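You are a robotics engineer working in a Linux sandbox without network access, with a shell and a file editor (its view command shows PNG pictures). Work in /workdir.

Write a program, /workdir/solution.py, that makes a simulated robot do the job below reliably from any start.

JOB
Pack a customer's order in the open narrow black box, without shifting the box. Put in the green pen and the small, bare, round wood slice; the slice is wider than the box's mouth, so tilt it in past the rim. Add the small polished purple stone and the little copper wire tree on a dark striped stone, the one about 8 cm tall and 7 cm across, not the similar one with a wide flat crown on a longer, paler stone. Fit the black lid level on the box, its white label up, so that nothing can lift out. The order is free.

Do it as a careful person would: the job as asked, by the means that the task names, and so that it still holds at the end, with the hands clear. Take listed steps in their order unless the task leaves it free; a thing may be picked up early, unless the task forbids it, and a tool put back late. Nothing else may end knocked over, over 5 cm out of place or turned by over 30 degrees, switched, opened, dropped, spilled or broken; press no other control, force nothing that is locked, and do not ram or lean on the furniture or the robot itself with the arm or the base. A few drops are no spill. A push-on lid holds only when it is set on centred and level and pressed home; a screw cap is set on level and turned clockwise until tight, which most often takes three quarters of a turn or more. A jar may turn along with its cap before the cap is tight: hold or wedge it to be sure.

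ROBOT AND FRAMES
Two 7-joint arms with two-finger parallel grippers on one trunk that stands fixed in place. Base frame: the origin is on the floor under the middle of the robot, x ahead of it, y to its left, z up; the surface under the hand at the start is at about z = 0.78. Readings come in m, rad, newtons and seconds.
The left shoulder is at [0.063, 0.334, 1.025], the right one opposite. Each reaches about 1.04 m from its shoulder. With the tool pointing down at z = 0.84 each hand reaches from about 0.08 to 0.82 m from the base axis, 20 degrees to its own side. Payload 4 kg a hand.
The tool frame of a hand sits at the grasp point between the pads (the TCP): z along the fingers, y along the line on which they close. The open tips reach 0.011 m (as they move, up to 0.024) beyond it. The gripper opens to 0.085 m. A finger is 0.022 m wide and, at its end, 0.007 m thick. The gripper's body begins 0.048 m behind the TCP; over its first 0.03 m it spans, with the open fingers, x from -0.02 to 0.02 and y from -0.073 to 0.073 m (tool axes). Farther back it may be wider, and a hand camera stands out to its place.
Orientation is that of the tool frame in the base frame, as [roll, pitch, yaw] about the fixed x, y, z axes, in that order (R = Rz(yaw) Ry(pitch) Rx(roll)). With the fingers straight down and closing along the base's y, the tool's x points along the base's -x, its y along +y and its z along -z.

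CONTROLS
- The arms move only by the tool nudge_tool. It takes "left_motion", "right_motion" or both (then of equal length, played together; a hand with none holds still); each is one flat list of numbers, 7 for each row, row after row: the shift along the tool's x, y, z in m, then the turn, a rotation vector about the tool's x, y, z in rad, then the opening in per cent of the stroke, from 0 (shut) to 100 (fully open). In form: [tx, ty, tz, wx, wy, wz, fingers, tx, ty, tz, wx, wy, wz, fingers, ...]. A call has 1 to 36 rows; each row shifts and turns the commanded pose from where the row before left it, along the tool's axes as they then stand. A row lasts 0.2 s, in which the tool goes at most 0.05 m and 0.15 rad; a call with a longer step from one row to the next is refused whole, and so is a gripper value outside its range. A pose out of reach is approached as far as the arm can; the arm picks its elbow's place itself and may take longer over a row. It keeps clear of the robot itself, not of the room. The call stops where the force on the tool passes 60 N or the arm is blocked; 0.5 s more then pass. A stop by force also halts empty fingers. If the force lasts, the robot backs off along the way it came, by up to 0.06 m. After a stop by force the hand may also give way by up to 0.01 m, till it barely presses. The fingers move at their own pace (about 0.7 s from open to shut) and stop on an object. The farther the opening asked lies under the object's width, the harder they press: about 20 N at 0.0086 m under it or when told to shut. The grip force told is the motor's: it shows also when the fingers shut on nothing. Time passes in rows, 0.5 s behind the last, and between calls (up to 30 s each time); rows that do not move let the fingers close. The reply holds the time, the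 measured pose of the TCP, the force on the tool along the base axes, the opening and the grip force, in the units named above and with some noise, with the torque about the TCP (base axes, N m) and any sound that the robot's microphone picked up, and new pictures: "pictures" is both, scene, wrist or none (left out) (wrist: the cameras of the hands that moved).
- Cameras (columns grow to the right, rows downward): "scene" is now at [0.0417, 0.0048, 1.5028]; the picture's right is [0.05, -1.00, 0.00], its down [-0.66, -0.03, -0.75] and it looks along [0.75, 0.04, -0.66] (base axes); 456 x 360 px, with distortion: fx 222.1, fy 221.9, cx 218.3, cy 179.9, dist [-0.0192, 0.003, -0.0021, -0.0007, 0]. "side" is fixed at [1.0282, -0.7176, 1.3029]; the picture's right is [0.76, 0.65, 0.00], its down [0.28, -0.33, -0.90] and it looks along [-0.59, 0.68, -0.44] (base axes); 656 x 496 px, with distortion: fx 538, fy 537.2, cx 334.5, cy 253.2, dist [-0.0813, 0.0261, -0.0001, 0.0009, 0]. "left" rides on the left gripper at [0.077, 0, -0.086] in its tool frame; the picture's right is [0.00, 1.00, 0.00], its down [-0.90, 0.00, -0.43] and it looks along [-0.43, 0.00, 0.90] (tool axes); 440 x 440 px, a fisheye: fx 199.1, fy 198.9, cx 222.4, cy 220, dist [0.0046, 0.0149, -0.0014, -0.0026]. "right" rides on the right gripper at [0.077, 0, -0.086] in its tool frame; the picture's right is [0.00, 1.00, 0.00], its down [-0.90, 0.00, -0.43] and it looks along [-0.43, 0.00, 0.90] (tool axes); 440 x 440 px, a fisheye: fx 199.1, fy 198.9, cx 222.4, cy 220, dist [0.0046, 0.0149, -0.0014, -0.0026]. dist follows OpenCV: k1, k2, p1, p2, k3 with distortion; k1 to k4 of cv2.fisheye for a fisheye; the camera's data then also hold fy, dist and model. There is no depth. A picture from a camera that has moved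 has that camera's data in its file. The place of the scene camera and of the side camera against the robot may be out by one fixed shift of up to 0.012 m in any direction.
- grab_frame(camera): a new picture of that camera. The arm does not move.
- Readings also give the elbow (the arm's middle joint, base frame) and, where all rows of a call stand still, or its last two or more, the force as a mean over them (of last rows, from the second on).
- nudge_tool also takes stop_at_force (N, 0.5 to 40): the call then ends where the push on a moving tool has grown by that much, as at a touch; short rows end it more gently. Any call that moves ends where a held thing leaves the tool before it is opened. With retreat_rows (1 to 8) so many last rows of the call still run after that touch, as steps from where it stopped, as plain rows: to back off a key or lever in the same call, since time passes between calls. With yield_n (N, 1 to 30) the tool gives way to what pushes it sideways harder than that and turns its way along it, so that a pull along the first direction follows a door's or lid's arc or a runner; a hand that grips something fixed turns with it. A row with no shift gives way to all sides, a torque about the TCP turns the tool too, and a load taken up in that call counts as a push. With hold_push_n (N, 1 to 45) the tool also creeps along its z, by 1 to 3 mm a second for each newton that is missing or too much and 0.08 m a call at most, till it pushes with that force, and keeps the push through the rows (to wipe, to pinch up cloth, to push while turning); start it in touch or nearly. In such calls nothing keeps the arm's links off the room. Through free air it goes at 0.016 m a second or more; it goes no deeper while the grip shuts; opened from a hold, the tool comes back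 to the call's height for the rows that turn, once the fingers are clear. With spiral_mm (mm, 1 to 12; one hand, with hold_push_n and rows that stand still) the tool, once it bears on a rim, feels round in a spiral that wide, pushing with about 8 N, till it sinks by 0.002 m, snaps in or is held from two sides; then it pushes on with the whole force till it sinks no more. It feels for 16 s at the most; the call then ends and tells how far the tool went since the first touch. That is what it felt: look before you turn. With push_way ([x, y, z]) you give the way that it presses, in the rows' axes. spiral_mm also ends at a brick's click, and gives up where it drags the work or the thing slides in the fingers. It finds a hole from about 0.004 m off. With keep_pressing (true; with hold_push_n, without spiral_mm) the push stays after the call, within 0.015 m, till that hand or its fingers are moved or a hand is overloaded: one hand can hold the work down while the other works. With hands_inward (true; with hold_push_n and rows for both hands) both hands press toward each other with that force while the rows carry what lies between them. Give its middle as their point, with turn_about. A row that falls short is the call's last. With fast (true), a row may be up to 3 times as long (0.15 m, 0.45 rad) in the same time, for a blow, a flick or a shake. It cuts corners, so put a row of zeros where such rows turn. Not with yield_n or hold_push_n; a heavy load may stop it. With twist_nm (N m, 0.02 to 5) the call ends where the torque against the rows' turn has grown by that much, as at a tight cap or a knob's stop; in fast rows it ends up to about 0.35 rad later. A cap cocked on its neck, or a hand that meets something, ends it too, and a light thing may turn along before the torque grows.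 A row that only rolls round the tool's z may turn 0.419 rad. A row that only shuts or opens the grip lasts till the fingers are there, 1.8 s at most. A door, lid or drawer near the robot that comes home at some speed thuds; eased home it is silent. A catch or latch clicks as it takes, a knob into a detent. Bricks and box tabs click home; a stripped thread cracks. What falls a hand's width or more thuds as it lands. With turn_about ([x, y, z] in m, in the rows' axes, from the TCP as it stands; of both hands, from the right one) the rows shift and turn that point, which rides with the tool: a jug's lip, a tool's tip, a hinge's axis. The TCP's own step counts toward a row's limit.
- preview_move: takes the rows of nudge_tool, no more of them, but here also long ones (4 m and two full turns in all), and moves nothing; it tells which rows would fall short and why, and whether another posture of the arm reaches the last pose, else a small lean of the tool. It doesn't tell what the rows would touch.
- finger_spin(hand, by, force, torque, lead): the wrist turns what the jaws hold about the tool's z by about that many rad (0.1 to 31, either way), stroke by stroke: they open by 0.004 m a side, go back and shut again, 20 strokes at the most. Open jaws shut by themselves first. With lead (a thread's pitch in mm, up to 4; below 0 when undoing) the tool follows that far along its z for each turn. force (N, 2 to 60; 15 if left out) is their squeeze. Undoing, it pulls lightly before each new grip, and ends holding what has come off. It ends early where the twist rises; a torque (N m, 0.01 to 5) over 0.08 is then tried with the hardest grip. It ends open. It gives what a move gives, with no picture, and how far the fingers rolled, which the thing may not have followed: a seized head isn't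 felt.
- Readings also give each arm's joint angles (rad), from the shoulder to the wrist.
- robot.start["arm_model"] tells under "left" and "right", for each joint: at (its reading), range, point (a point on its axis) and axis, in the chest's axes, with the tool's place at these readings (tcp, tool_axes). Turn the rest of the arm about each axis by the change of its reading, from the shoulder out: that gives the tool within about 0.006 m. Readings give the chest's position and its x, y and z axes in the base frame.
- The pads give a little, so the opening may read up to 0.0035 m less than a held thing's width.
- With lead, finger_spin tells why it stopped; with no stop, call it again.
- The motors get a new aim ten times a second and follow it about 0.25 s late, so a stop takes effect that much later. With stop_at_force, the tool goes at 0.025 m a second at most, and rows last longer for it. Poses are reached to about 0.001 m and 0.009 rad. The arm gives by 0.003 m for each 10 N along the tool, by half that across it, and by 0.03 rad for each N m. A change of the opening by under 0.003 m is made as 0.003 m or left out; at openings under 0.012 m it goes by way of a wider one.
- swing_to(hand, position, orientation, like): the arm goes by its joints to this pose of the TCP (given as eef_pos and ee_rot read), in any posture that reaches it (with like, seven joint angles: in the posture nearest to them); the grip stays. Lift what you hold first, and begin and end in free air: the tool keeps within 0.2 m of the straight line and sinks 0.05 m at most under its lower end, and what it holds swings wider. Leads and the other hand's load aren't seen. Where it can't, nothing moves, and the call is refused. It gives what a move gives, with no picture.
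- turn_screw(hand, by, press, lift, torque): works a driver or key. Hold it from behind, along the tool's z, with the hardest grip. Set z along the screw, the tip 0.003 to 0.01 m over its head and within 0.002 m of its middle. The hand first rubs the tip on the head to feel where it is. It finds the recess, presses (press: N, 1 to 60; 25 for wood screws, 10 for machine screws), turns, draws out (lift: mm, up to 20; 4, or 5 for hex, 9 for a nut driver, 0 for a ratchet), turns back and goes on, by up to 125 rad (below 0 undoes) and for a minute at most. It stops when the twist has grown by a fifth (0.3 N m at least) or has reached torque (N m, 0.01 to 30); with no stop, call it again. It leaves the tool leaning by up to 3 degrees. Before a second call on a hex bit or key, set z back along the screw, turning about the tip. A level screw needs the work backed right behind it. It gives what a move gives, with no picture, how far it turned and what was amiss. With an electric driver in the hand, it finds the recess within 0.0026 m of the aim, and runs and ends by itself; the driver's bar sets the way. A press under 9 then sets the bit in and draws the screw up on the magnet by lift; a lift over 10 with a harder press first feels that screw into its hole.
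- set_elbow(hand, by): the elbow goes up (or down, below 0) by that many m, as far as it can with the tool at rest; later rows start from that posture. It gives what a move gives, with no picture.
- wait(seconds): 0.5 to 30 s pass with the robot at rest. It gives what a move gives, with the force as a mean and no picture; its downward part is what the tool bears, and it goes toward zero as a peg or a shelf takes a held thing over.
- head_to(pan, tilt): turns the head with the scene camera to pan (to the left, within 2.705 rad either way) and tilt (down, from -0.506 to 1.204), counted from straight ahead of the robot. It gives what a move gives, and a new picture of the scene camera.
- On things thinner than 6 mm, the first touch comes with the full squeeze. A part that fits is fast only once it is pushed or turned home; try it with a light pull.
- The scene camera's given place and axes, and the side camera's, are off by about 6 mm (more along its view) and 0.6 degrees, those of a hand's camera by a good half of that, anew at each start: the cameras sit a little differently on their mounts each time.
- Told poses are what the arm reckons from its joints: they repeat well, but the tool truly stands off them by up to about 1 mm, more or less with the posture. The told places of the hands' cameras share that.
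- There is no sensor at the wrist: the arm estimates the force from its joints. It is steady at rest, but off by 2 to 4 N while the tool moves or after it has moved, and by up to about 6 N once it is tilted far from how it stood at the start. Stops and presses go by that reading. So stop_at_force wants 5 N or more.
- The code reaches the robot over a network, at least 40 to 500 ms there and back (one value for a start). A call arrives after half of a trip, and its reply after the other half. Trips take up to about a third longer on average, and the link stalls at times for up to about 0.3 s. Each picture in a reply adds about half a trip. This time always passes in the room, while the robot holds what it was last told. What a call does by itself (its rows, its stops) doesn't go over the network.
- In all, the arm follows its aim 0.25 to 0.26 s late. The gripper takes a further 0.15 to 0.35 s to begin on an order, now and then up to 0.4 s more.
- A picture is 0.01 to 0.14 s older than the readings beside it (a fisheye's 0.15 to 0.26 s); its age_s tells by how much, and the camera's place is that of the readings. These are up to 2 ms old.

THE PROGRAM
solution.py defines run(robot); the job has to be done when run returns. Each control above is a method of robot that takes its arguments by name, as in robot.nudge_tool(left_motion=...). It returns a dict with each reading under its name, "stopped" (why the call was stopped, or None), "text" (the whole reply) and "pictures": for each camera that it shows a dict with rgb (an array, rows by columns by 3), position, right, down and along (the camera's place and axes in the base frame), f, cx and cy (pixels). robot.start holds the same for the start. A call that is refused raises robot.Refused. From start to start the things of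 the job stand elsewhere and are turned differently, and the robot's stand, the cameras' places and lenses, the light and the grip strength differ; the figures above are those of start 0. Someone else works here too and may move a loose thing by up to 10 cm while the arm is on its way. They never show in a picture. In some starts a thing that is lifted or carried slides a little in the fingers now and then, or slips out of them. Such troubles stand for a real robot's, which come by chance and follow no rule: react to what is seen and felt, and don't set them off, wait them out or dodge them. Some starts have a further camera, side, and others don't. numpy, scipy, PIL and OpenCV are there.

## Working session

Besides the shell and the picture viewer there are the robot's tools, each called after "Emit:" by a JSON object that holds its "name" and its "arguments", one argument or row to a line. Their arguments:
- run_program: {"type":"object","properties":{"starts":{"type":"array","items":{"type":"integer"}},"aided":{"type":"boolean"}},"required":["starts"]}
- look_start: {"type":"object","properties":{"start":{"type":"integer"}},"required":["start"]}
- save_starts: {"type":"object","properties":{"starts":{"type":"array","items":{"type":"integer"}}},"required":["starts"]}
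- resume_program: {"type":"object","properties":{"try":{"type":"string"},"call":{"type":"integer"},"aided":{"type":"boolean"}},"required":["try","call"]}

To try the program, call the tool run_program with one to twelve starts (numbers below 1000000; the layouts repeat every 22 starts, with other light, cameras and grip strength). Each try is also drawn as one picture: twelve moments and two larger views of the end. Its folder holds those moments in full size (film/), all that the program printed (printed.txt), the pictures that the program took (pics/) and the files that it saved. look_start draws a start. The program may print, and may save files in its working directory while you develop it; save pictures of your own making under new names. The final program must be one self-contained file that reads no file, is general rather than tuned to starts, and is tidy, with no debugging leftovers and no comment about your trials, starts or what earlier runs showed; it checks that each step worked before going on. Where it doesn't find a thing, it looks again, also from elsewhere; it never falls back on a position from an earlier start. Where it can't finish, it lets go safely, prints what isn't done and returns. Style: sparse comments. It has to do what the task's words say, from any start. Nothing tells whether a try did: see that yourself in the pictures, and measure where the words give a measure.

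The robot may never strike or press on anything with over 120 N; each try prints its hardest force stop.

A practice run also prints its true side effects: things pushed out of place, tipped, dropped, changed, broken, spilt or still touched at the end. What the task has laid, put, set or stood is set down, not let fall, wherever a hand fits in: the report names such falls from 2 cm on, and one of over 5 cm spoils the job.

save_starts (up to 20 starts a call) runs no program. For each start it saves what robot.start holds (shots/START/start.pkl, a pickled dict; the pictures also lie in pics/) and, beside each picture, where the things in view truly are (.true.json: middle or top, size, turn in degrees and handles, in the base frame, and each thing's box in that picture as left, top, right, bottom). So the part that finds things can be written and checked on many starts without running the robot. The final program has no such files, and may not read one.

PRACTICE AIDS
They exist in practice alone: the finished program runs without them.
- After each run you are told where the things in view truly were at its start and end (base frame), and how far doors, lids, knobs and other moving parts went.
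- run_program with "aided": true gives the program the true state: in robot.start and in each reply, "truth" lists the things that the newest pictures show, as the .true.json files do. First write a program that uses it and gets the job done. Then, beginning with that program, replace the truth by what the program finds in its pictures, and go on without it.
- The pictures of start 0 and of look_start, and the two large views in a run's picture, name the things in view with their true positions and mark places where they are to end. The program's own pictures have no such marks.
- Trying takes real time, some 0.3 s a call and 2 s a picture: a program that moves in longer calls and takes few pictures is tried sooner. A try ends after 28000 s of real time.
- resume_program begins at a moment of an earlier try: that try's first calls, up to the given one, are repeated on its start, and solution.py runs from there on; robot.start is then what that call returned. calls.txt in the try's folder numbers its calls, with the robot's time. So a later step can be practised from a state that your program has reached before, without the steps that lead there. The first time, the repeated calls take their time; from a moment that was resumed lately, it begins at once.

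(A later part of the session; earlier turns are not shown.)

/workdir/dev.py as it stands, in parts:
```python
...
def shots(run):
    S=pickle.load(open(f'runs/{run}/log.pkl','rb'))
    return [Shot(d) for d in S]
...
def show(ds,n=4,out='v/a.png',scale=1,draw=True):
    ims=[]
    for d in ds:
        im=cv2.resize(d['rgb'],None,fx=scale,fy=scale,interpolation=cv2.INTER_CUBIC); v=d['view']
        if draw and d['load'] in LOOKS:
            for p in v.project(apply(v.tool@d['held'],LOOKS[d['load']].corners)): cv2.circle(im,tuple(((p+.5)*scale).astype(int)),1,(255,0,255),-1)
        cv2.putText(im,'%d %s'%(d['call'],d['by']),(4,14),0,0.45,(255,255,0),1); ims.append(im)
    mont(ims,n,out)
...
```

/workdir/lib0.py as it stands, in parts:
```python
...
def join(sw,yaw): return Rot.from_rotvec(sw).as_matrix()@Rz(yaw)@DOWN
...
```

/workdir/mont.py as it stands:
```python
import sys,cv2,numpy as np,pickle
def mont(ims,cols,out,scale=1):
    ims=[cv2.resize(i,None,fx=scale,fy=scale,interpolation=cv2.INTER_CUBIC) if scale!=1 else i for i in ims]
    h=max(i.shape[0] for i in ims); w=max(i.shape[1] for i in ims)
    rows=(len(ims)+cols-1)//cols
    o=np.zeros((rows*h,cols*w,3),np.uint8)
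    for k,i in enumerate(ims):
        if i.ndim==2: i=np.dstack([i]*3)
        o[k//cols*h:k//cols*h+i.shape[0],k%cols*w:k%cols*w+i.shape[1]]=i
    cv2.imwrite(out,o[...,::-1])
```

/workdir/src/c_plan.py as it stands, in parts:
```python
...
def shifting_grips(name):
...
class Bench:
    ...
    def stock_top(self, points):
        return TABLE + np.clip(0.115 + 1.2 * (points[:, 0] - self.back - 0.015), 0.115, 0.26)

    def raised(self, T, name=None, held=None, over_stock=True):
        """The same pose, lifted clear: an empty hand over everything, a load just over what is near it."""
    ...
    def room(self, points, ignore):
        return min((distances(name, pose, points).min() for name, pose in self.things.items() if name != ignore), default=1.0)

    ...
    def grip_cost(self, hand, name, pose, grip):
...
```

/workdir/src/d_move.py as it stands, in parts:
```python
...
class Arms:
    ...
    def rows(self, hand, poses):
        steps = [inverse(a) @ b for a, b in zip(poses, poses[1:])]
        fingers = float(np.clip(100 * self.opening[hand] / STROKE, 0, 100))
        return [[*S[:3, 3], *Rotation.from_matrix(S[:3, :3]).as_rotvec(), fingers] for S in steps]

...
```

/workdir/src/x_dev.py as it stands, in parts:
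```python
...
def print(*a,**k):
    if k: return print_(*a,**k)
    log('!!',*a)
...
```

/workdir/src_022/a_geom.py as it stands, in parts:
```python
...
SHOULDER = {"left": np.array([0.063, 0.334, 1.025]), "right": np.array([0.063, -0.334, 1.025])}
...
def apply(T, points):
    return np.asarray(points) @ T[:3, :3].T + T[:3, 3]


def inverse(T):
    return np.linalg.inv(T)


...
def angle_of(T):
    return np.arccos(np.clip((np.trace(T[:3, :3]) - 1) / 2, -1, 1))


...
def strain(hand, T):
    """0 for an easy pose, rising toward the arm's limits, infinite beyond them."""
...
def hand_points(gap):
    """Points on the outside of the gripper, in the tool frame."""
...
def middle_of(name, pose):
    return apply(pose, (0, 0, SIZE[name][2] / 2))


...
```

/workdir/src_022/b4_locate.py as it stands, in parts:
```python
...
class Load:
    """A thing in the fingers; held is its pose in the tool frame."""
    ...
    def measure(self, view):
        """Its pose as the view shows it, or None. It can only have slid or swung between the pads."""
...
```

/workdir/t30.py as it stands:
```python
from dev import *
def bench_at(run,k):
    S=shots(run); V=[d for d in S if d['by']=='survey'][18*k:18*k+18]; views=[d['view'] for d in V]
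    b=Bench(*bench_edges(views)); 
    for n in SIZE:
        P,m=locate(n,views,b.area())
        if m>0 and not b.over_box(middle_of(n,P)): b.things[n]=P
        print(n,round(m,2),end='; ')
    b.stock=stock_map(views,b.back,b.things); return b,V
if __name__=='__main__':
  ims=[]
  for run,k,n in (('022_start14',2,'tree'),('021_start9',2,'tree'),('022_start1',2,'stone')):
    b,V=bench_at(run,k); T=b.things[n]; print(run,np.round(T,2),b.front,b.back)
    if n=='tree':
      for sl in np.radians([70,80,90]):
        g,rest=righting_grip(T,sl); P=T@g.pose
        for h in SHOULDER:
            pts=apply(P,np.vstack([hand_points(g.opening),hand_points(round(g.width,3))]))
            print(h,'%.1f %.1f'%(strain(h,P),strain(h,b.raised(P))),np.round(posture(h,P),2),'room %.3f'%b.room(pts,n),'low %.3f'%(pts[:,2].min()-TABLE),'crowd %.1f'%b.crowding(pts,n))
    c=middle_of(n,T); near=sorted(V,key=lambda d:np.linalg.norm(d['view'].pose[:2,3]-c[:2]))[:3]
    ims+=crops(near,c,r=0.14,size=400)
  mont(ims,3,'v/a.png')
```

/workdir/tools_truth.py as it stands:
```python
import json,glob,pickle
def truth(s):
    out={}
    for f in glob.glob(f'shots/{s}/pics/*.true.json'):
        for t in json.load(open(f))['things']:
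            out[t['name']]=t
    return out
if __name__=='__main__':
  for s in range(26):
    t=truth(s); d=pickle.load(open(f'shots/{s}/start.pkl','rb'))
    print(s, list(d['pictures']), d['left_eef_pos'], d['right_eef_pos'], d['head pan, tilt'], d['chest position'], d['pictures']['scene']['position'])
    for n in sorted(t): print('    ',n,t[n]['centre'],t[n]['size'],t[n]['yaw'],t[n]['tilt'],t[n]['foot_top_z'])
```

View /workdir/runs/023_start11/film.png

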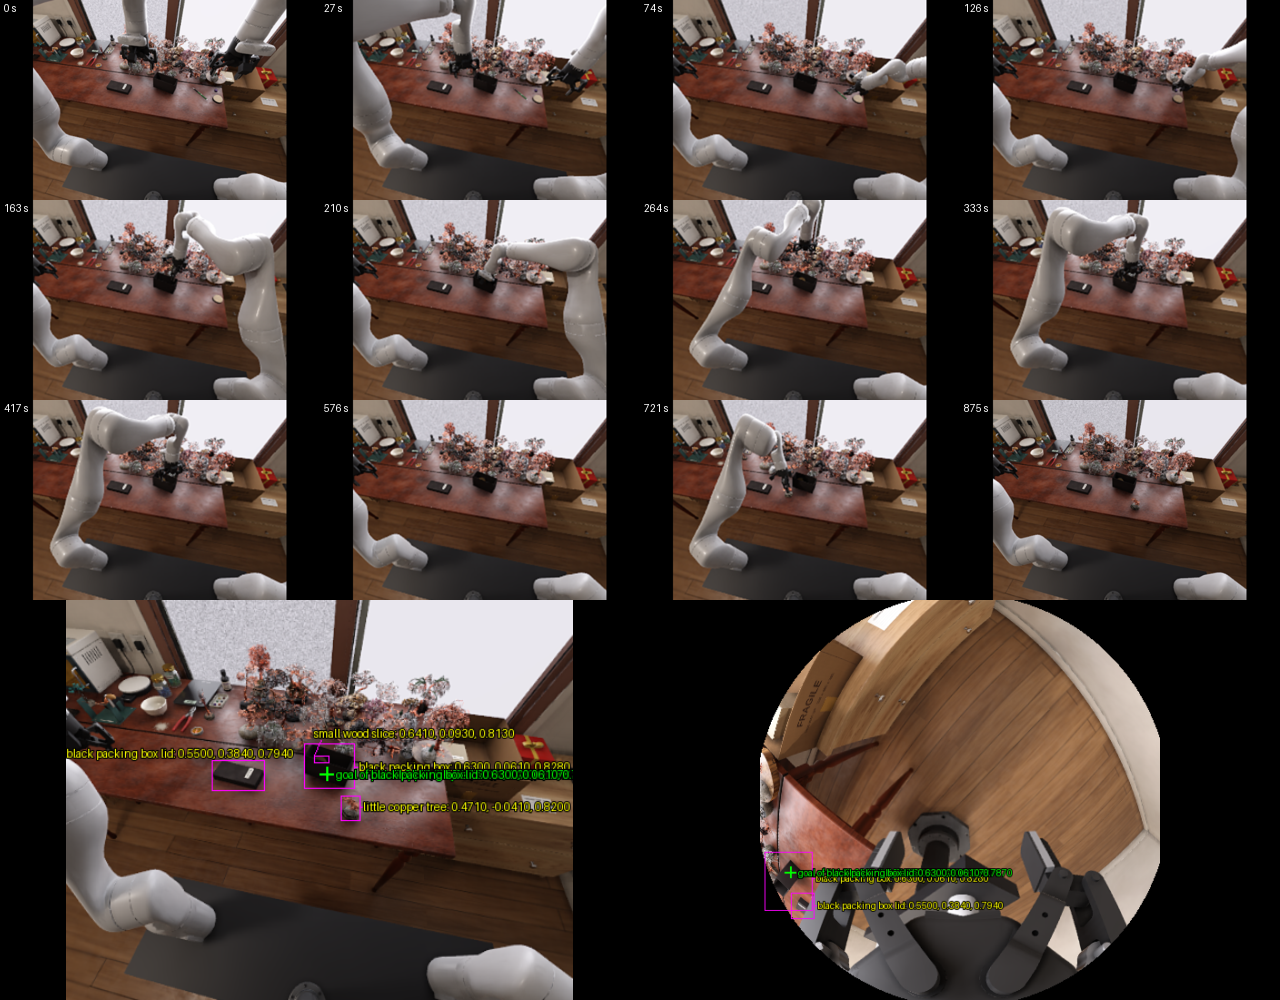

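```bash
cd /workdir && sed -n '86,94p;127,137p;174,179p;216,221p;259,263p;320,324p' runs/023_start11/trace.txt | grep -v grab_ | sed -E 's/ q \[[^]]*\]//' | cut -c1-210; grep -n "tree" runs/023_start11/log.txt | grep -E "see|grasp" | head -20;  grep -E "PICK tree" runs/022_start11/log.txt runs/02[12]_start*/log.txt | grep via | cut -c1-130
```

```text
 87 nudge t243.6 r rows 22 f85.2 pos [0.3593, -0.6794, 1.0021] gap 0.0848 grip 0.1 F [0.8, 0.9, -0.7]
 88 nudge t249.8 l rows 27 f85.2 pos [0.7579, 0.0933, 0.9799] gap 0.0853 grip 0.0 F [-0.7, -0.4, 0.0]
 90 nudge t255.2 l rows 20 f85.2 pos [0.7575, 0.0931, 0.8911] gap 0.0853 grip 0.0 F [-0.4, -0.7, -0.3]
 92 nudge t258.6 l rows 10 f85.2 pos [0.7582, 0.092, 0.8552] gap 0.0855 grip 0.4 F [-0.2, -0.2, 1.1]
 93 nudge t260.1 l rows 4 f85.2 pos [0.7582, 0.0919, 0.8519] gap 0.0855 grip 0.3 F [0.1, 0.1, -0.2] stopped in row 4 (left hand): the force on the tool changed by as much as was asked; the commanded pose now li
 94 nudge t261.3 l rows 2 f85.2 pos [0.7585, 0.092, 0.8524] gap 0.0855 grip 0.2 F [0.0, -0.3, 0.7]
127 nudge t336.4 l rows 11 f85.2 pos [0.7563, 0.0927, 0.98] gap 0.0853 grip 0.0 F [1.3, 0.9, -0.8]
129 nudge t341.8 l rows 20 f85.2 pos [0.7554, 0.093, 0.8919] gap 0.0853 grip 0.1 F [-0.4, 1.6, -1.1]
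131 nudge t345.1 l rows 10 f85.2 pos [0.7548, 0.091, 0.8554] gap 0.0853 grip 0.1 F [0.5, -0.2, -1.0]
132 nudge t346.7 l rows 4 f85.2 pos [0.7546, 0.0909, 0.8519] gap 0.0860 grip 2.3 F [-0.7, 0.1, 5.1]
133 nudge t348.5 l rows 2 f61.0 pos [0.7556, 0.0896, 0.8554] gap 0.0587 grip 2.8 F [-0.1, -1.7, 8.1]
134 nudge t350.1 l rows 2 f56.2 pos [0.7561, 0.0899, 0.8562] gap 0.0575 grip 17.1 F [-0.9, -0.8, 8.5]
135 nudge t351.3 l rows 22 f56.2 pos [0.7559, 0.0928, 0.8893] gap 0.0467 grip 0.0 F [0.2, 0.8, -1.1] stopped in row 3 (left hand): the held thing left the tool; the commanded pose is now the measured one
136 nudge t353.0 l rows 2 f58.7 pos [0.7559, 0.093, 0.8895] gap 0.0592 grip 0.1 F [0.4, 1.0, -0.9]
137 nudge t355.4 l rows 8 f58.7 pos [0.756, 0.0925, 0.9778] gap 0.0592 grip 0.1 F [-0.4, 1.0, -1.5]
174 nudge t429.9 l rows 11 f85.2 pos [0.7523, 0.0913, 0.8563] gap 0.0853 grip 0.4 F [-0.2, 0.0, 1.6]
175 nudge t431.6 l rows 4 f85.2 pos [0.7531, 0.0918, 0.8495] gap 0.0855 grip 2.1 F [-0.7, 0.4, 5.5]
176 nudge t433.4 l rows 2 f61.0 pos [0.7538, 0.0907, 0.8515] gap 0.0605 grip 9.9 F [-0.9, 0.6, 6.1]
177 nudge t435.0 l rows 2 f56.2 pos [0.754, 0.0909, 0.852] gap 0.0595 grip 17.1 F [-1.2, 1.1, 7.1]
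178 nudge t436.2 l rows 23 f56.2 pos [0.7527, 0.0924, 0.8796] gap 0.0535 grip 0.1 F [3.2, 1.6, -1.3] stopped in row 3 (left hand): the held thing left the tool; the commanded pose is now the measured one
179 nudge t437.6 l rows 2 f65.5 pos [0.7526, 0.0921, 0.8788] gap 0.0655 grip 0.1 F [1.9, 0.8, -1.0]
216 nudge t512.5 l rows 10 f85.2 pos [0.7515, 0.0914, 0.8556] gap 0.0853 grip 0.0 F [-0.5, 0.0, 0.9]
217 nudge t514.1 l rows 4 f85.2 pos [0.7516, 0.0911, 0.85] gap 0.0853 grip 0.1 F [-0.6, 0.7, 4.0]
218 nudge t515.7 l rows 2 f61.0 pos [0.7513, 0.0907, 0.8498] gap 0.0600 grip 6.4 F [0.4, 1.0, 3.4]
219 nudge t517.1 l rows 2 f56.2 pos [0.7513, 0.091, 0.8504] gap 0.0587 grip 17.0 F [-0.9, 0.9, 4.8]
220 nudge t518.5 l rows 23 f56.2 pos [0.7512, 0.0909, 0.8802] gap 0.0540 grip 0.0 F [0.5, 0.4, 0.1] stopped in row 3 (left hand): the held thing left the tool; the commanded pose is now the measured one
221 nudge t520.2 l rows 2 f66.0 pos [0.7517, 0.0905, 0.8802] gap 0.0660 grip 0.1 F [0.4, 0.6, 0.2]
259 nudge t597.9 l rows 10 f85.2 pos [0.7485, 0.0881, 0.856] gap 0.0853 grip 0.1 F [0.2, 0.4, 0.8]
260 nudge t599.5 l rows 4 f85.2 pos [0.7489, 0.0869, 0.8502] gap 0.0855 grip 1.6 F [-1.0, 0.3, 4.8]
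261 nudge t601.9 l rows 2 f61.0 pos [0.7487, 0.0875, 0.8468] gap 0.0653 grip 20.3 F [0.7, 0.3, 0.9]
262 nudge t603.8 l rows 22 f61.0 pos [0.7334, 0.0913, 0.9467] gap 0.0595 grip 0.0 F [-0.5, 0.7, 1.5] stopped in row 7 (left hand): the held thing left the tool; the commanded pose is now the measured one
263 nudge t605.5 l rows 2 f71.5 pos [0.7332, 0.0913, 0.947] gap 0.0712 grip 0.0 F [0.2, 0.5, 1.8]
320 nudge t742.0 l rows 4 f85.2 pos [0.5322, 0.1622, 0.8435] gap 0.0853 grip 0.1 F [0.4, -1.2, 0.8]
321 nudge t744.3 l rows 2 f61.0 pos [0.5322, 0.1624, 0.8439] gap 0.0655 grip 16.5 F [0.2, 0.1, 0.1]
322 nudge t746.4 l rows 6 f61.0 pos [0.5318, 0.1625, 0.8896] gap 0.0655 grip 16.6 F [-0.5, 0.1, -1.1]
323 nudge t747.9 l rows 10 f61.0 pos [0.5648, 0.1177, 0.9532] gap 0.0612 grip 0.1 F [-0.2, -1.2, 0.2] stopped in row 4 (left hand): the held thing left the tool; the commanded pose is now the measured one
324 nudge t749.5 l rows 2 f73.2 pos [0.5648, 0.1179, 0.9531] gap 0.0732 grip 0.1 F [0.6, -1.1, 0.5]
39: 89   see tree True true off [0.2, 1.4, 0.5] 0.3° tilt 0/0
40: 91   see tree True true off [-0.2, 1.0, 0.5] -0.8° tilt 0/0
47:128   see tree True true off [0.1, 1.2, 0.5] 0.7° tilt 0/0
48:130   see tree True true off [-0.2, 1.2, 0.5] 0.2° tilt 0/0
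58:171   see tree True true off [-0.4, 1.0, 0.5] 0.7° tilt 0/0
59:173   see tree True true off [-1.1, 0.9, 0.5] -2.2° tilt 0/0
69:213   see tree True true off [-0.3, 1.0, 0.5] 0.9° tilt 0/0
70:215   see tree True true off [-0.2, 1.0, 0.5] -1.6° tilt 0/0
80:256   see tree True true off [-0.2, 0.8, 0.5] 0.3° tilt 0/0
81:258   see tree True true off [-0.9, 0.8, 0.5] -2.3° tilt 0/0
91:298   see tree True true off [-0.9, 0.6, 0.5] 0.1° tilt 0/0
92:300   see tree True true off [-0.5, 0.8, 0.5] -0.5° tilt 0/0
98:316   see tree True true off [0.3, -0.8, 0.5] 1.5° tilt 0/0
99:318   see tree True true off [0.6, -0.1, 0.5] 0.3° tilt 0/0
109:359   see tree True true off [-1.3, -1.8, 1.5] 3.1° tilt 98/104
110:361   see tree True true off [-1.3, -2.9, 5.0] 0.2° tilt 98/98
runs/022_start11/log.txt:100 PICK tree right cost 17.8 via end 1 [0.76  0.096] lean 36 w 45
runs/021_start2/log.txt: 29 PICK tree right cost 1.8 via end 1 [0.666 0.094] lean 15 w 45
runs/021_start2/log.txt: 46 PICK tree right cost 0.0 via end 1 [ 0.622 -0.24 ] lean 0 w 65
runs/021_start2/log.txt: 63 PICK tree right cost 0.5 via end 1 [ 0.622 -0.24 ] lean 15 w 65
runs/021_start2/log.txt: 80 PICK tree right cost 0.0 via end 1 [ 0.622 -0.24 ] lean 0 w 65
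runs/021_start2/log.txt: 97 PICK tree right cost 0.5 via end 1 [ 0.622 -0.24 ] lean 15 w 65
runs/021_start2/log.txt:114 PICK tree right cost 1.1 via end 1 [ 0.622 -0.24 ] lean 22 w 45
runs/021_start2/log.txt:131 PICK tree right cost 1.2 via end 1 [ 0.622 -0.24 ] lean 22 w 45
runs/021_start2/log.txt:148 PICK tree right cost 1.3 via end 1 [ 0.622 -0.24 ] lean 22 w 45
runs/021_start2/log.txt:165 PICK tree right cost 0.0 via end 1 [ 0.622 -0.24 ] lean 12 w 45
runs/021_start2/log.txt:182 PICK tree right cost 0.0 via end 1 [ 0.622 -0.24 ] lean 12 w 45
runs/021_start2/log.txt:199 PICK tree right cost 0.0 via end 1 [ 0.622 -0.24 ] lean 0 w 45
runs/021_start2/log.txt:216 PICK tree right cost 0.0 via end 1 [ 0.622 -0.24 ] lean 0 w 65
runs/021_start2/log.txt:233 PICK tree right cost 0.5 via end 1 [ 0.622 -0.24 ] lean 15 w 65
runs/021_start2/log.txt:250 PICK tree right cost 0.0 via end 1 [ 0.622 -0.24 ] lean 0 w 65
runs/021_start2/log.txt:267 PICK tree right cost 0.5 via end 1 [ 0.622 -0.24 ] lean 15 w 65
runs/021_start2/log.txt:284 PICK tree right cost 1.1 via end 1 [ 0.622 -0.24 ] lean 22 w 45
runs/021_start2/log.txt:301 PICK tree right cost 1.2 via end 1 [ 0.622 -0.24 ] lean 22 w 45
runs/021_start2/log.txt:318 PICK tree right cost 1.3 via end 1 [ 0.622 -0.24 ] lean 22 w 45
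runs/021_start2/log.txt:335 PICK tree right cost 0.0 via end 1 [ 0.622 -0.24 ] lean 12 w 45
runs/021_start2/log.txt:352 PICK tree right cost 0.0 via end 1 [ 0.622 -0.24 ] lean 12 w 45
runs/021_start2/log.txt:369 PICK tree right cost 0.0 via end 1 [ 0.622 -0.24 ] lean 0 w 45
runs/021_start3/log.txt: 28 PICK tree left cost 6.9 via end 1 [0.813 0.095] lean 31 w 45
runs/021_start3/log.txt: 70 PICK tree left cost 10.4 via end 1 [0.799 0.121] lean 31 w 45
runs/021_start3/log.txt: 89 PICK tree right cost 1.5 via end 1 [ 0.702 -0.2  ] lean 28 w 45
runs/021_start3/log.txt:130 PICK tree right cost 2.8 via end 1 [ 0.694 -0.199] lean 28 w 45
runs/021_start3/log.txt:148 PICK tree right cost 6.5 via end 1 [ 0.702 -0.2  ] lean 28 w 45
runs/021_start3/log.txt:187 PICK tree right cost 0.0 via end 1 [ 0.684 -0.196] lean 22 w 45
runs/021_start3/log.txt:204 PICK tree right cost 0.0 via end 1 [ 0.702 -0.2  ] lean 22 w 45
runs/021_start3/log.txt:208 PICK tree right cost 0.1 via end 1 [ 0.694 -0.2  ] lean 22 w 45
runs/021_start3/log.txt:225 PICK tree right cost 0.0 via end 1 [ 0.702 -0.2  ] lean 12 w 45
runs/021_start3/log.txt:242 PICK tree right cost 0.0 via end 1 [ 0.702 -0.2  ] lean 12 w 45
runs/021_start3/log.txt:259 PICK tree right cost 1.3 via end 1 [ 0.702 -0.2  ] lean 0 w 45
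runs/021_start3/log.txt:276 PICK tree right cost 1.4 via end 1 [ 0.702 -0.2  ] lean 28 w 45
runs/021_start3/log.txt:316 PICK tree right cost 1.5 via end 1 [ 0.691 -0.197] lean 28 w 45
runs/021_start3/log.txt:355 PICK tree right cost 2.8 via end 1 [ 0.688 -0.195] lean 28 w 45
runs/021_start3/log.txt:394 PICK tree right cost 1.7 via end 1 [ 0.682 -0.194] lean 28 w 45
runs/021_start3/log.txt:435 PICK tree right cost 0.1 via end 1 [ 0.665 -0.243] lean 22 w 45
runs/021_start3/log.txt:452 PICK tree right cost 0.0 via end 1 [ 0.702 -0.2  ] lean 22 w 45
runs/021_start3/log.txt:469 PICK tree right cost 0.0 via end 1 [ 0.702 -0.2  ] lean 22 w 45
runs/021_start3/log.txt:486 PICK tree right cost 0.2 via end 1 [ 0.702 -0.2  ] lean 12 w 45
runs/021_start3/log.txt:503 PICK tree right cost 0.2 via end 1 [ 0.702 -0.2  ] lean 12 w 45
runs/021_start3/log.txt:520 PICK tree right cost 2.6 via end 1 [ 0.702 -0.2  ] lean 0 w 45
runs/021_start9/log.txt: 29 PICK tree left cost 0.4 via end 1 [0.602 0.028] lean 0 w 65
runs/021_start9/log.txt: 46 PICK tree left cost 0.1 via end 1 [0.65 0.04] lean 28 w 45
runs/021_start9/log.txt: 85 PICK tree right cost 0.0 via end 1 [0.633 0.037] lean 28 w 45
runs/022_start0/log.txt: 98 PICK tree right cost 4.3 via end -1 [ 0.762 -0.003] lean 26 w 45
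runs/022_start10/log.txt:105 PICK tree right cost 7.8 via end 1 [0.761 0.046] lean 26 w 45
runs/022_start11/log.txt:100 PICK tree right cost 17.8 via end 1 [0.76  0.096] lean 36 w 45
runs/022_start14/log.txt:123 PICK tree left cost 6.5 via end 1 [0.81  0.047] lean 26 w 45
runs/022_start3/log.txt:207 PICK tree left cost 5.5 via end 1 [0.813 0.095] lean 26 w 45
runs/022_start6/log.txt:171 PICK tree right cost 0.8 via end 1 [ 0.638 -0.138] lean 15 w 45
runs/022_start6/log.txt:213 PICK tree right cost 1.0 via end 1 [ 0.591 -0.2  ] lean 80 w 61
runs/022_start6/log.txt:221 PICK tree right cost 1.1 via end 1 [ 0.593 -0.194] lean 80 w 61
runs/022_start6/log.txt:229 PICK tree right cost 1.2 via end 1 [ 0.595 -0.19 ] lean 80 w 61
runs/022_start7/log.txt: 90 PICK tree left cost 5.3 via end 1 [0.761 0.046] lean 21 w 45
runs/022_start8/log.txt:121 PICK tree left cost 4.5 via end 1 [0.762 0.094] lean 21 w 45
```

```bash
cd /workdir && cat > t32.py <<'EOF'
from dev import *
S=shots('023_start11')
P=[d for d in S if d['by']=='pick' and d['call']>80]
show(P[:8],4,scale=0.8)
EOF
python3 t32.py
```

```text
(no output)
```

View /workdir/v/a.png

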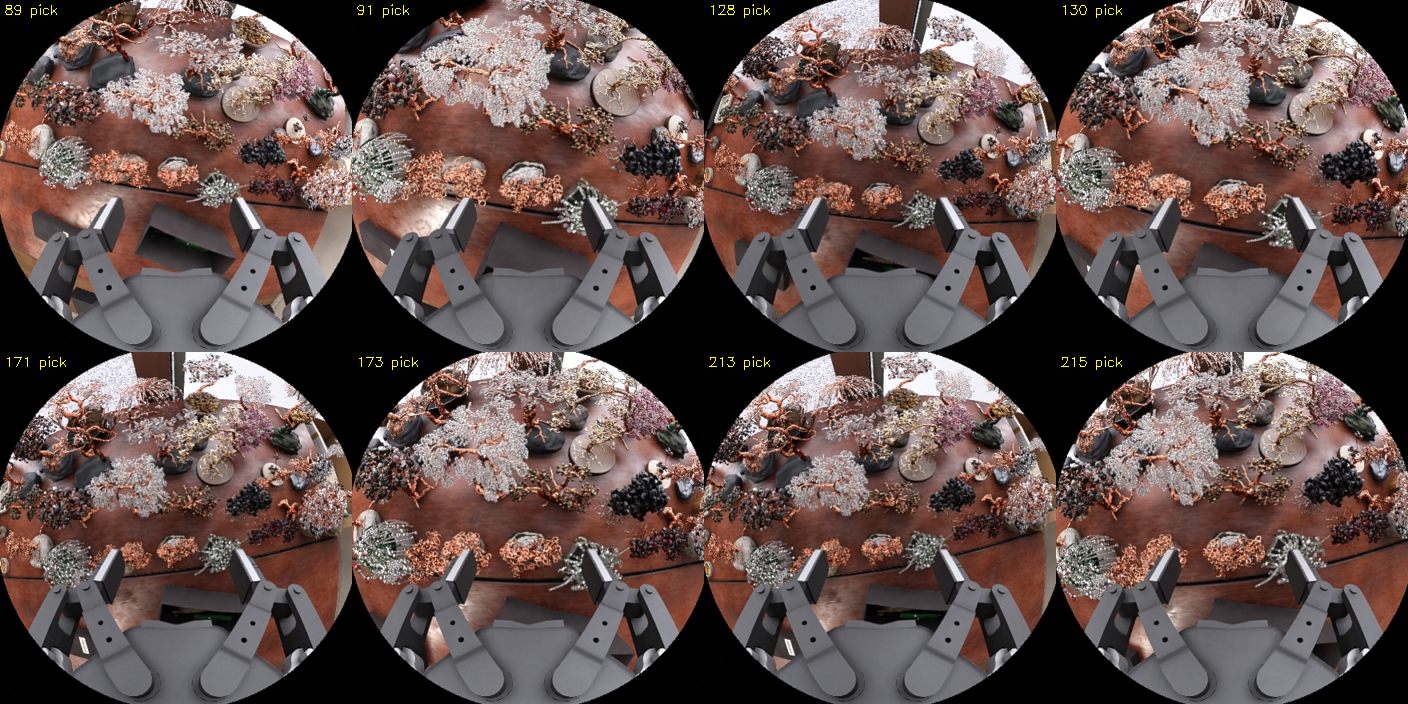

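```bash
cd /workdir && cat > t33.py <<'EOF'
from t30 import *
def table(b,n='tree',top=12):
    T=b.things[n]; rows=[]
    for h in SHOULDER:
        for g in shifting_grips(n):
            P=T@g.pose; loc=np.vstack([hand_points(g.opening),hand_points(round(g.width,3))]); pts=apply(P,loc)
            gaps=np.maximum(b.stock(pts),pts[:,2]-b.stock_top(pts)); k=gaps.argmin()
            rows.append((b.grip_cost(h,n,T,g),h,g.width,np.round(P[:3,2],2),np.round(P[:3,0],2),strain(h,P),strain(h,b.raised(P)),b.room(pts,n),gaps[k],np.round(loc[k]*1000),np.round(pts[k],3)))
    for r in sorted(rows,key=lambda r:r[0])[:top]: print('%.1f %s w%.3f z%s x%s strain %.1f %.1f room %.3f gap %.3f at %s %s'%r)
if __name__=='__main__':
    b,V=bench_at('023_start11',1); print(b.back, b.things['tree'][:2,3],b.things['box'][:2,3]); table(b,top=16)
    xs,ys=np.arange(0.68,0.88,0.005),np.arange(-0.05,0.25,0.005)
    for x in xs[::-2]: print('%.3f'%x,''.join('#' if b.stock(np.array([[x,y,0]]))[0]<0 else '.' for y in ys[::-1]))
EOF
python3 t33.py
```

```text
box 0.15; lid 0.34; pen -1.0; stone -1.0; slice -0.19; tree 0.04; 0.7160000000000004 [0.7624 0.0958] [0.63435828 0.0588787 ]
20.9 left w0.065 z[ 0.5   0.04 -0.87] x[0.86 0.07 0.5 ] strain 0.0 0.0 room 0.015 gap -0.033 at [-13.  67. -32.] [0.736 0.024 0.868]
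24.0 left w0.065 z[ 0.26  0.02 -0.97] x[-0.96 -0.08 -0.26] strain 0.7 1.7 room 0.023 gap -0.034 at [ 14. -72. -34.] [0.744 0.019 0.876]
24.1 left w0.065 z[ 0.26  0.02 -0.97] x[0.96 0.08 0.26] strain 0.1 0.9 room 0.036 gap -0.036 at [100.  18. -82.] [0.837 0.081 0.951]
inf left w0.045 z[ 0. -0. -1.] x[-0.09  1.   -0.  ] strain inf inf room 0.001 gap -0.026 at [-16.  69. -81.] [0.827 0.093 0.92 ]
inf left w0.045 z[ 0. -0. -1.] x[ 0.09 -1.    0.  ] strain inf inf room 0.001 gap -0.026 at [ 16. -69. -81.] [0.827 0.093 0.92 ]
inf left w0.045 z[ 0.21  0.02 -0.98] x[-0.09  1.   -0.  ] strain 0.1 inf room -0.007 gap -0.012 at [-16.  67. -35.] [0.813 0.092 0.891]
inf left w0.045 z[ 0.21  0.02 -0.98] x[ 0.09 -1.    0.  ] strain 0.1 inf room -0.007 gap -0.012 at [ 16. -67. -35.] [0.813 0.092 0.891]
inf left w0.045 z[ 0.36  0.03 -0.93] x[-0.09  1.   -0.  ] strain 0.0 0.1 room -0.014 gap -0.005 at [  0. -42. -18.] [0.706 0.099 0.847]
inf left w0.045 z[ 0.36  0.03 -0.93] x[ 0.09 -1.    0.  ] strain 0.0 0.1 room -0.014 gap -0.005 at [  0.  42. -18.] [0.706 0.099 0.847]
inf left w0.045 z[ 0.02 -0.26 -0.97] x[-0.08  0.96 -0.26] strain 0.9 inf room -0.000 gap -0.034 at [ 73.  18. -82.] [0.767 0.201 0.901]
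inf left w0.045 z[ 0.02 -0.26 -0.97] x[ 0.08 -0.96  0.26] strain 0.9 inf room -0.000 gap -0.031 at [-58. -20. -85.] [0.77  0.187 0.908]
inf left w0.045 z[ 0.22 -0.24 -0.94] x[-0.03  0.97 -0.25] strain 0.0 0.3 room -0.006 gap -0.017 at [100.  18. -82.] [0.75  0.225 0.9  ]
inf left w0.045 z[ 0.22 -0.24 -0.94] x[ 0.03 -0.97  0.25] strain 0.0 0.3 room -0.006 gap -0.011 at [-22. -40. -85.] [0.773 0.152 0.928]
inf left w0.045 z[ 0.37 -0.23 -0.9 ] x[ 0.01  0.97 -0.24] strain 0.0 0.0 room -0.014 gap -0.007 at [ 18.  58. -83.] [0.775 0.148 0.938]
inf left w0.045 z[ 0.37 -0.23 -0.9 ] x[-0.01 -0.97  0.24] strain 0.0 0.0 room -0.014 gap -0.007 at [-18. -58. -83.] [0.775 0.148 0.938]
inf left w0.045 z[-0.02  0.26 -0.97] x[-0.08  0.96  0.26] strain inf inf room 0.007 gap -0.031 at [-16.  69. -81.] [0.829 0.069 0.915]
0.875 ############################################################
0.865 ############################################################
0.855 #####################################################...####
0.845 ############################################################
0.835 ############################################################
0.825 .....#######......##########################################
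0.815 ......###........#.....#####################################
0.805 ........................####################################
0.795 ....############........#.............####..################
0.785 ...#################.............................##...######
0.775 #####################.....................########...##.####
0.765 ######################...................###################
0.755 ######################.................###############.#####
0.745 ######################................######################
0.735 #######################...............###################.##
0.725 ######..####.#########................################......
0.715 #####...####.......##..................#############........
0.705 .......................##....####......###########..........
0.695 ............##........................###.######............
0.685 ............................................................
```

```bash
cd /workdir && for d in runs/02[0-3]_start*; do echo "$(basename $d): $(grep -E 'PICK|!!.*(left the|slid)|grasp' $d/log.txt | sed -E 's/.*PICK (\w+).* lean (\S+) w (\S+)/\1\2\/\3/; s/.*!!.*left the.*/LOST/; s/.*!!.*slid.*/SLID/; s/.*grasp (\w)\w+ (\S+) (\S+)/[\3]/' | tr '\n' ' ' | sed 's/ \[/[/g')"; done | grep -v "^021" | cut -c1-330; cat src/x_grip.py; sed -n '66,84p' runs/023_start11/trace.txt | grep -v grab_ | sed -E 's/ q \[[^]]*\]//' | cut -c1-170; sed -n '25,38p' runs/023_start11/log.txt | cut -c1-200
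```

```text
020_start0: pen26/10[19.5] stone0/22[5.3] slice15/68[19.2] slice55/68[19.1] tree28/45[18.1] LOST tree37/45 tree19/45[19.0] tree0/65[19.0] lid0/75[17.5] 
020_start1: pen0/10[21.6] pen26/10[22.3] stone30/22[6.3] slice55/68[20.6] tree15/45[20.5] tree0/65[21.0] tree0/65[20.6] tree0/65[21.0] tree0/65[20.9] 
020_start2: pen26/10[43.9] stone0/22[16.9] slice0/68[16.8] slice55/68[16.0] slice55/68[17.2] slice55/68[17.3] slice55/68[16.7] slice55/68[17.0] slice55/68[17.4] slice55/68[17.1] tree0/65 tree15/45[17.0] tree0/65[21.0] 
020_start3: pen26/10[37.6] stone15/22[18.3] slice55/68[17.8] tree28/45[36.0] LOST tree28/45[36.1] LOST tree19/45[17.5] tree0/65[18.6] lid0/75[12.8] 
020_start5: pen26/10[27.2] stone0/22[16.1] slice55/68[18.0] tree28/45[26.1] tree0/65[16.3] lid0/75[23.7] 
020_start6: pen26/10[35.8] stone0/22 stone0/22[20.7] slice50/68[20.5] slice55/68[17.8] slice55/68[17.5] slice55/68[17.9] slice55/68[17.7] slice55/68[20.7] slice55/68[17.1] slice55/68[17.6] tree15/45 tree15/45 tree15/45 tree15/45 
022_start0: pen26/10[19.7] stone0/22[5.5] slice15/68[18.3] slice55/68[18.8] tree26/45[18.2] tree0/65[18.8] lid0/75[17.5] 
022_start1: pen0/10[21.6] pen26/10[21.7] LOST pen26/10[21.6] stone30/22[21.2] LOST slice55/68[20.6] tree0/65[21.5] 
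022_start10: pen0/10[23.4] pen26/10 pen26/10[22.9] stone30/24[17.8] slice55/68[17.9] tree26/45[18.3] tree0/65[18.1] LOST tree0/65[17.7] lid0/75[20.4] 
022_start11: pen0/10[42.8] pen26/10[42.3] stone15/24[20.1] slice55/68[20.5] tree36/45[16.6] tree0/65[16.3] lid0/75[19.4] lid0/75[17.0] lid0/75[19.8] lid0/75[21.1] lid0/75[18.8] lid0/75[20.2] lid12/75[17.7] lid12/75[20.2] 
022_start14: pen26/10[44.0] stone0/24[20.3] slice55/68[16.6] LOST slice55/68[16.4] tree26/45[21.2] tree0/65[17.3] LOST 
022_start2: pen26/10[44.2] stone0/22[16.7] slice0/68[17.2] slice55/68[16.3] slice55/68[16.6] tree0/65[21.0] lid0/75[12.4] 
022_start3: pen26/10[38.1] stone15/22[17.3] slice55/68[17.6] LOST slice55/68[17.1] LOST slice55/68[17.1] LOST slice55/68[17.4] tree26/45[16.6] tree0/65[18.2] LOST tree0/65[17.6] lid0/75[30.9] LOST lid0/75[31.5] lid0/75[31.3] lid0/75[30.7] lid0/75[32.1] lid0/75[32.1] lid12/75[23.6] 
022_start6: pen26/10[35.6] LOST pen26/10[35.8] stone0/22[16.8] slice50/68[20.8] slice55/68[21.2] tree15/45[17.5] LOST tree80/61 tree80/61 tree80/61[17.4] tree0/65 tree0/65[16.8] lid0/75[12.9] 
022_start7: pen26/10[35.8] stone15/28[20.5] slice55/68[20.2] tree21/45[17.5] tree0/65[20.2] lid0/75[30.7] lid12/75[31.3] lid0/75[30.5] lid0/75[31.0] lid0/75[29.8] lid12/75 lid12/75[30.2] lid12/75[31.2] SLID 
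022_start8: pen26/10[29.0] stone0/22[0.0] stone0/22[18.7] slice55/68[19.3] tree21/45[18.3] tree0/65[16.6] lid0/75[23.3] lid0/75[17.8] lid0/75[17.9] lid0/75[18.1] lid0/75[18.0] lid0/75[15.9] lid12/75[17.8] SLID lid12/75[17.0] 
023_start1: pen0/10[21.4] pen26/10 pen26/10[21.8] stone30/22[20.3] LOST slice55/68[20.8] tree0/65[20.7] LOST 
023_start11: pen26/10[42.8] stone15/22[20.1] slice55/68[16.6] tree15/65 tree30/65[17.1] LOST tree30/65[17.1] LOST tree30/65[17.0] LOST tree30/65[20.3] LOST tree26/45[20.8] tree0/65[16.5] LOST tree70/61[17.0] 
023_start14: pen26/10[43.6] stone15/22[21.0] slice55/68[16.9] tree26/45[16.7] tree0/65[17.0] LOST tree0/65[17.0] lid0/75[7.1] 
023_start3: pen26/10[38.1] stone15/22[17.5] slice55/68[17.7] tree26/45[17.1] tree0/65[18.5] lid0/75[7.6] 
023_start7: pen26/10[36.3] stone15/28[17.5] slice55/68[20.8] tree21/45[17.4] tree0/65[23.0] lid0/75[8.0] 
023_start8: pen26/10[29.1] stone0/22[18.6] slice55/68[19.0] tree21/45[18.4] tree0/65[19.5] lid0/75 lid0/75[5.6] 

def _run(robot):
    j=Job(robot); j.survey(); b=j.bench; a=j.arms
    spots=[s for s in b.free_spots('tree') if abs(wrap(heading(s)+np.pi/2))<0.01 and s[0,3]>0.57]
    spots.sort(key=lambda s:-min(b.room(apply(s,thing_points('tree')),'tree'),0.12)+0.1*abs(s[1,3]))
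    S=spots[0]; log('spot',S[:2,3])
    def G(roll,deep,pitch=0):
        return [g._replace(pose=g.pose@shift(z=deep)) for g in grip_at((-0.007,-0.006),TREE_TURN,0.045,0.07,0.038,np.radians(pitch),np.radians(roll))]
    def plan(grips):
        return min((Plan(b.grip_cost(h,'tree',b.things['tree'],g)+b.grip_cost(h,'tree',S,g),h,g,S) for h in SHOULDER for g in grips),key=lambda p:p.cost)
    for roll,deep in [(None,0)]+[(28,0),(28,.004),(28,.008),(28,.012),(22,0),(22,.006),(22,.01),(12,0),(12,.004),(0,0)]*2:
        try:
            if j.upset: j.recover()
            if j.stale: j.survey()
            if not upright(b.things['tree']):
                p=b.shifting_plan('tree',1); log('RIGHT',p.cost); j.pick('tree',p); j.set_down(p.target,p.grip.opening); j.look(); log('AFTER',TRUTH['tree']['tilt']); j.stale=True; continue
            p=plan(shifting_grips('tree') if roll is None else G(roll,deep))
            if p.cost==np.inf: p=plan(shifting_grips('tree')); roll='any'
            b.tries.clear(); j.pick('tree',p); g0=a.gap(j.hand); f0=a.state[j.hand+'_gripper_force']; F=a.state[j.hand+'_wrist_force']
            T=shift(z=0.03)@a.pose(j.hand); a.go({j.hand:[T]},step=0.02); v=j.look(); r=tslide(j.load,v)
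            a.go({j.hand:[shift(y=0.05)@T,shift(y=-0.05)@T,shift(x=-0.04)@T,T]},step=0.045); v=j.look()
            log('GRIP',roll,deep,'gap',g0,a.gap(j.hand),'f',f0,a.state[j.hand+'_gripper_force'],'F',F,r,'|',tslide(j.load,v))
            j.set_down(S,0.07)
        except Trouble as e:
            log('!!',roll,deep,e); j.upset=True; j.stale=not isinstance(e,Moved)
 66 nudge t179.1 r rows 19 f85.2 pos [0.5896, -0.3229, 0.8464] gap 0.0853 grip 0.0 F [2.3, 0.9, 0.7]
 68 nudge t182.6 r rows 11 f85.2 pos [0.5897, -0.3219, 0.8088] gap 0.0853 grip 0.0 F [2.5, 1.7, 0.5]
 69 nudge t184.2 r rows 4 f85.2 pos [0.5896, -0.3219, 0.8016] gap 0.0853 grip 0.0 F [2.5, 1.0, 0.7]
 70 nudge t185.9 r rows 2 f64.0 pos [0.5898, -0.3219, 0.8018] gap 0.0680 grip 16.6 F [2.3, 1.0, 2.9]
 72 nudge t188.6 r rows 7 f64.0 pos [0.5894, -0.3218, 0.871] gap 0.0680 grip 16.8 F [2.0, 1.2, -3.5]
 73 nudge t196.7 r rows 36 f64.0 pos [0.6213, -0.0107, 0.936] gap 0.0680 grip 16.7 F [0.7, -0.9, 0.4]
 74 nudge t200.6 r rows 15 f64.0 pos [0.6314, 0.0928, 0.935] gap 0.0680 grip 16.8 F [1.7, -1.0, -1.1]
 75 set_e t203.1 right pos [0.6314, 0.0928, 0.9352] right hand out of reach, approached as far as the arm can: row 1
 77 nudge t210.3 r rows 31 f64.0 pos [0.6385, 0.0783, 0.8355] gap 0.0680 grip 16.9 F [0.1, -1.6, -1.3] stopped in row 28 (right hand): the force on the tool changed by as
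 78 nudge t216.0 r rows 24 f64.0 pos [0.64, 0.0912, 0.9227] gap 0.0680 grip 17.1 F [0.3, -2.2, -2.9]
 80 nudge t222.8 r rows 29 f64.0 pos [0.6416, 0.0804, 0.8307] gap 0.0680 grip 16.9 F [0.4, -0.6, 1.5] stopped in row 25 (right hand): the force on the tool changed by as 
 81 nudge t224.5 r rows 2 f74.0 pos [0.6416, 0.0804, 0.8306] gap 0.0740 grip 0.0 F [0.5, -0.4, 1.1]
 82 nudge t230.7 r rows 27 f74.0 pos [0.6461, 0.0941, 0.9333] gap 0.0740 grip 0.1 F [0.1, -1.2, -1.5]
 83 nudge t235.4 r rows 19 f85.2 pos [0.6148, -0.006, 0.9371] gap 0.0848 grip 0.1 F [1.7, 0.2, -0.7]
 65   see slice True true off [1.0, 0.1, 0.0] -17.0° tilt 0/0
 67   see slice True true off [0.5, 0.1, 0.0] -17.0° tilt 0/0
 70   grasp True 0.068 16.6
 76   inhand slice True q 0.43 gap 0.0680 slid [8, 5, -13] 17° TRUE slide [0, -1, 1] tilt 61/62
 76   see box True true off [-1.5, 1.2, -0.5] -0.7° tilt 0/0
 79   inhand slice True q 0.64 gap 0.0680 slid [10, 5, -15] 18° TRUE slide [0, -1, 0] tilt 60/62
 79   see box True true off [-1.4, 1.4, -0.5] 0.0° tilt 0/0
 80   release slice bottom 18.6 gap 0.068
 84   see box True true off [1.1, 0.5, -0.5] 1.0° tilt 0/0
 84   in_box slice True 29 [28.3, -5.0, 36.0]
 84   in ['pen', 'slice', 'stone'] pen [-6, 24] t156 z[0.782, 0.796] | box [1, 0] t0 z[0.78, 0.877] | slice [28, -5] t59 z[0.771, 0.861] | stone [58, -5] t0 z[0.784, 0.798]
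 86   see box True true off [0.3, 0.7, -0.5] 0.9° tilt 0/0
 86   in_box slice True 29 [27.5, -4.8, 36.0]
 86 PICK tree left cost 21.1 via end 1 [0.76  0.096] lean 15 w 65
```

```bash
cd /workdir && cat > t34.py <<'EOF'
from dev import *
bad=[]
for d in sorted(glob.glob('runs/02[23]_start*')):
    S=shots(d[5:])
    for s in S:
        if s['load'] in('slice','pen','lid') and s['by'] in('pick','put_in'):
            l=Load(s['load'],s['held']); seen=l.measure(s['view'])
            if seen is None: print(d[5:],s['call'],s['load'],None); continue
            e=(middle_of(l.name,seen)-middle_of(l.name,l.held))*1000; a=np.degrees(angle_of(inverse(seen)@l.held))
            t=s['truth'].get(l.name); te=t and np.round((apply(inverse(s['tool']),t['centre'])-middle_of(l.name,l.held))*1000,1)
            if l.name!='pen' or np.linalg.norm(e)>2: print(d[5:],s['call'],s['load'],np.round(e,1),'%.0f°'%a,'true',te)
            if np.linalg.norm(e)>4: bad.append(s)
S=shots('023_start11'); show(bad[:2]+[s for s in S if s['call'] in(76,79)],4,scale=0.8)
EOF
python3 t34.py
```

```text
022_start0 40 pen [-1.  -0.1  2. ] 3° true [-0.7 -1.  -1.6]
022_start0 87 slice [ 0.9  0.7 -0.9] 0° true [0.8 0.7 2.2]
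022_start1 94 pen [-0.2  0.1  2.2] 3° true [-0.1 -0.3 -0.8]
022_start1 350 slice [ 4.3 -0.4 -2.9] 8° true [-0.1 -0.5 -0.8]
022_start10 60 pen [-0.1  3.3  0.2] 1° true [ 0.7  1.  -1.5]
022_start10 94 slice [ 0.4  0.4 -0.6] 0° true [0.5 0.3 2. ]
022_start11 88 slice [-0.2 -0.3 -0.7] 6° true [-0.5 -1.5 -0.6]
022_start14 73 slice [-0.3  2.  -0. ] 0° true [-1.1  0.3 -1.3]
022_start14 113 slice [ 2.   1.7 -1.2] 7° true [1.6 0.2 1.9]
022_start2 38 pen [-0.  -0.2  4.2] 7° true [ 1.3 -0.8  0.1]
022_start2 85 slice [-1.4  0.8  2.6] 2° true [-0.4  1.3  1. ]
022_start2 141 slice [-2.5  0.6  3.5] 7° true [-0.1  0.6  0.5]
022_start3 37 pen [ 0.3 -0.2  2. ] 3° true [ 1.4  0.  -0.3]
022_start3 73 slice [-0.5  1.2  0.1] 0° true [-0.7  1.   0.3]
022_start3 114 slice [ 0.2  1.9 -0.2] 0° true [-0.1  0.5  1. ]
022_start3 155 slice [ 1.2  1.4 -0.8] 3° true [0.2 0.4 1.3]
022_start3 196 slice [-0.3  0.8 -0.1] 0° true [-0.1  0.5  1.3]
022_start6 39 pen [-1.1  0.1  1.8] 3° true [ 0.3 -0.  -0.7]
022_start6 80 pen [-0.4  0.1  2.3] 3° true [ 1.2 -0.  -0.3]
022_start6 115 slice [ 0.3  2.  -0.6] 7° true [0.5 2.6 2.2]
022_start6 161 slice [1.  1.5 0. ] 0° true [-1.9  1.1 -2.6]
022_start7 37 pen [-0.1 -1.6  3.8] 6° true [ 2.  -1.4  0. ]
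022_start7 72 slice [-3.1  2.8  3.1] 13° true [-0.9 -0.5  0.5]
022_start8 111 slice [0.8 3.  0. ] 0° true [1.5 0.3 2. ]
023_start1 60 pen [-1.   0.3  2. ] 3° true [-0.2 -0.3 -0.3]
023_start1 350 slice [ 1.3 -1.2 -0.4] 3° true [-0.8 -0.2 -0.8]
023_start11 71 slice [ 0.4 -0.  -0.7] 6° true [-0.8 -1.2  0.5]
023_start14 75 slice [ 1.1  2.  -0.4] 4° true [-0.6  0.  -0.5]
023_start14 171 lid [-1.1  1.   2.4] 0° true [-1.5 -0.   0.7]
023_start3 73 slice [-0.4  1.2 -0. ] 0° true [-0.2  0.7  0.1]
023_start3 126 lid [-0.5  0.1  2.1] 0° true [-0.5 -0.1  1.1]
023_start7 72 slice [0.1 2.1 0.1] 0° true [-0.1  0.2  0.4]
023_start7 132 lid [0.9 1.  1.7] 0° true [-0.4 -0.1  0.5]
023_start8 38 pen [-1.7 -0.2  2.1] 3° true [-0.1 -2.3 -0.1]
023_start8 70 slice [0.3 2.8 0. ] 0° true [ 1.  -0.4  1.7]
023_start8 129 lid [-0.6  0.6  1.2] 0° true [-2.  -1.2  0.4]
```

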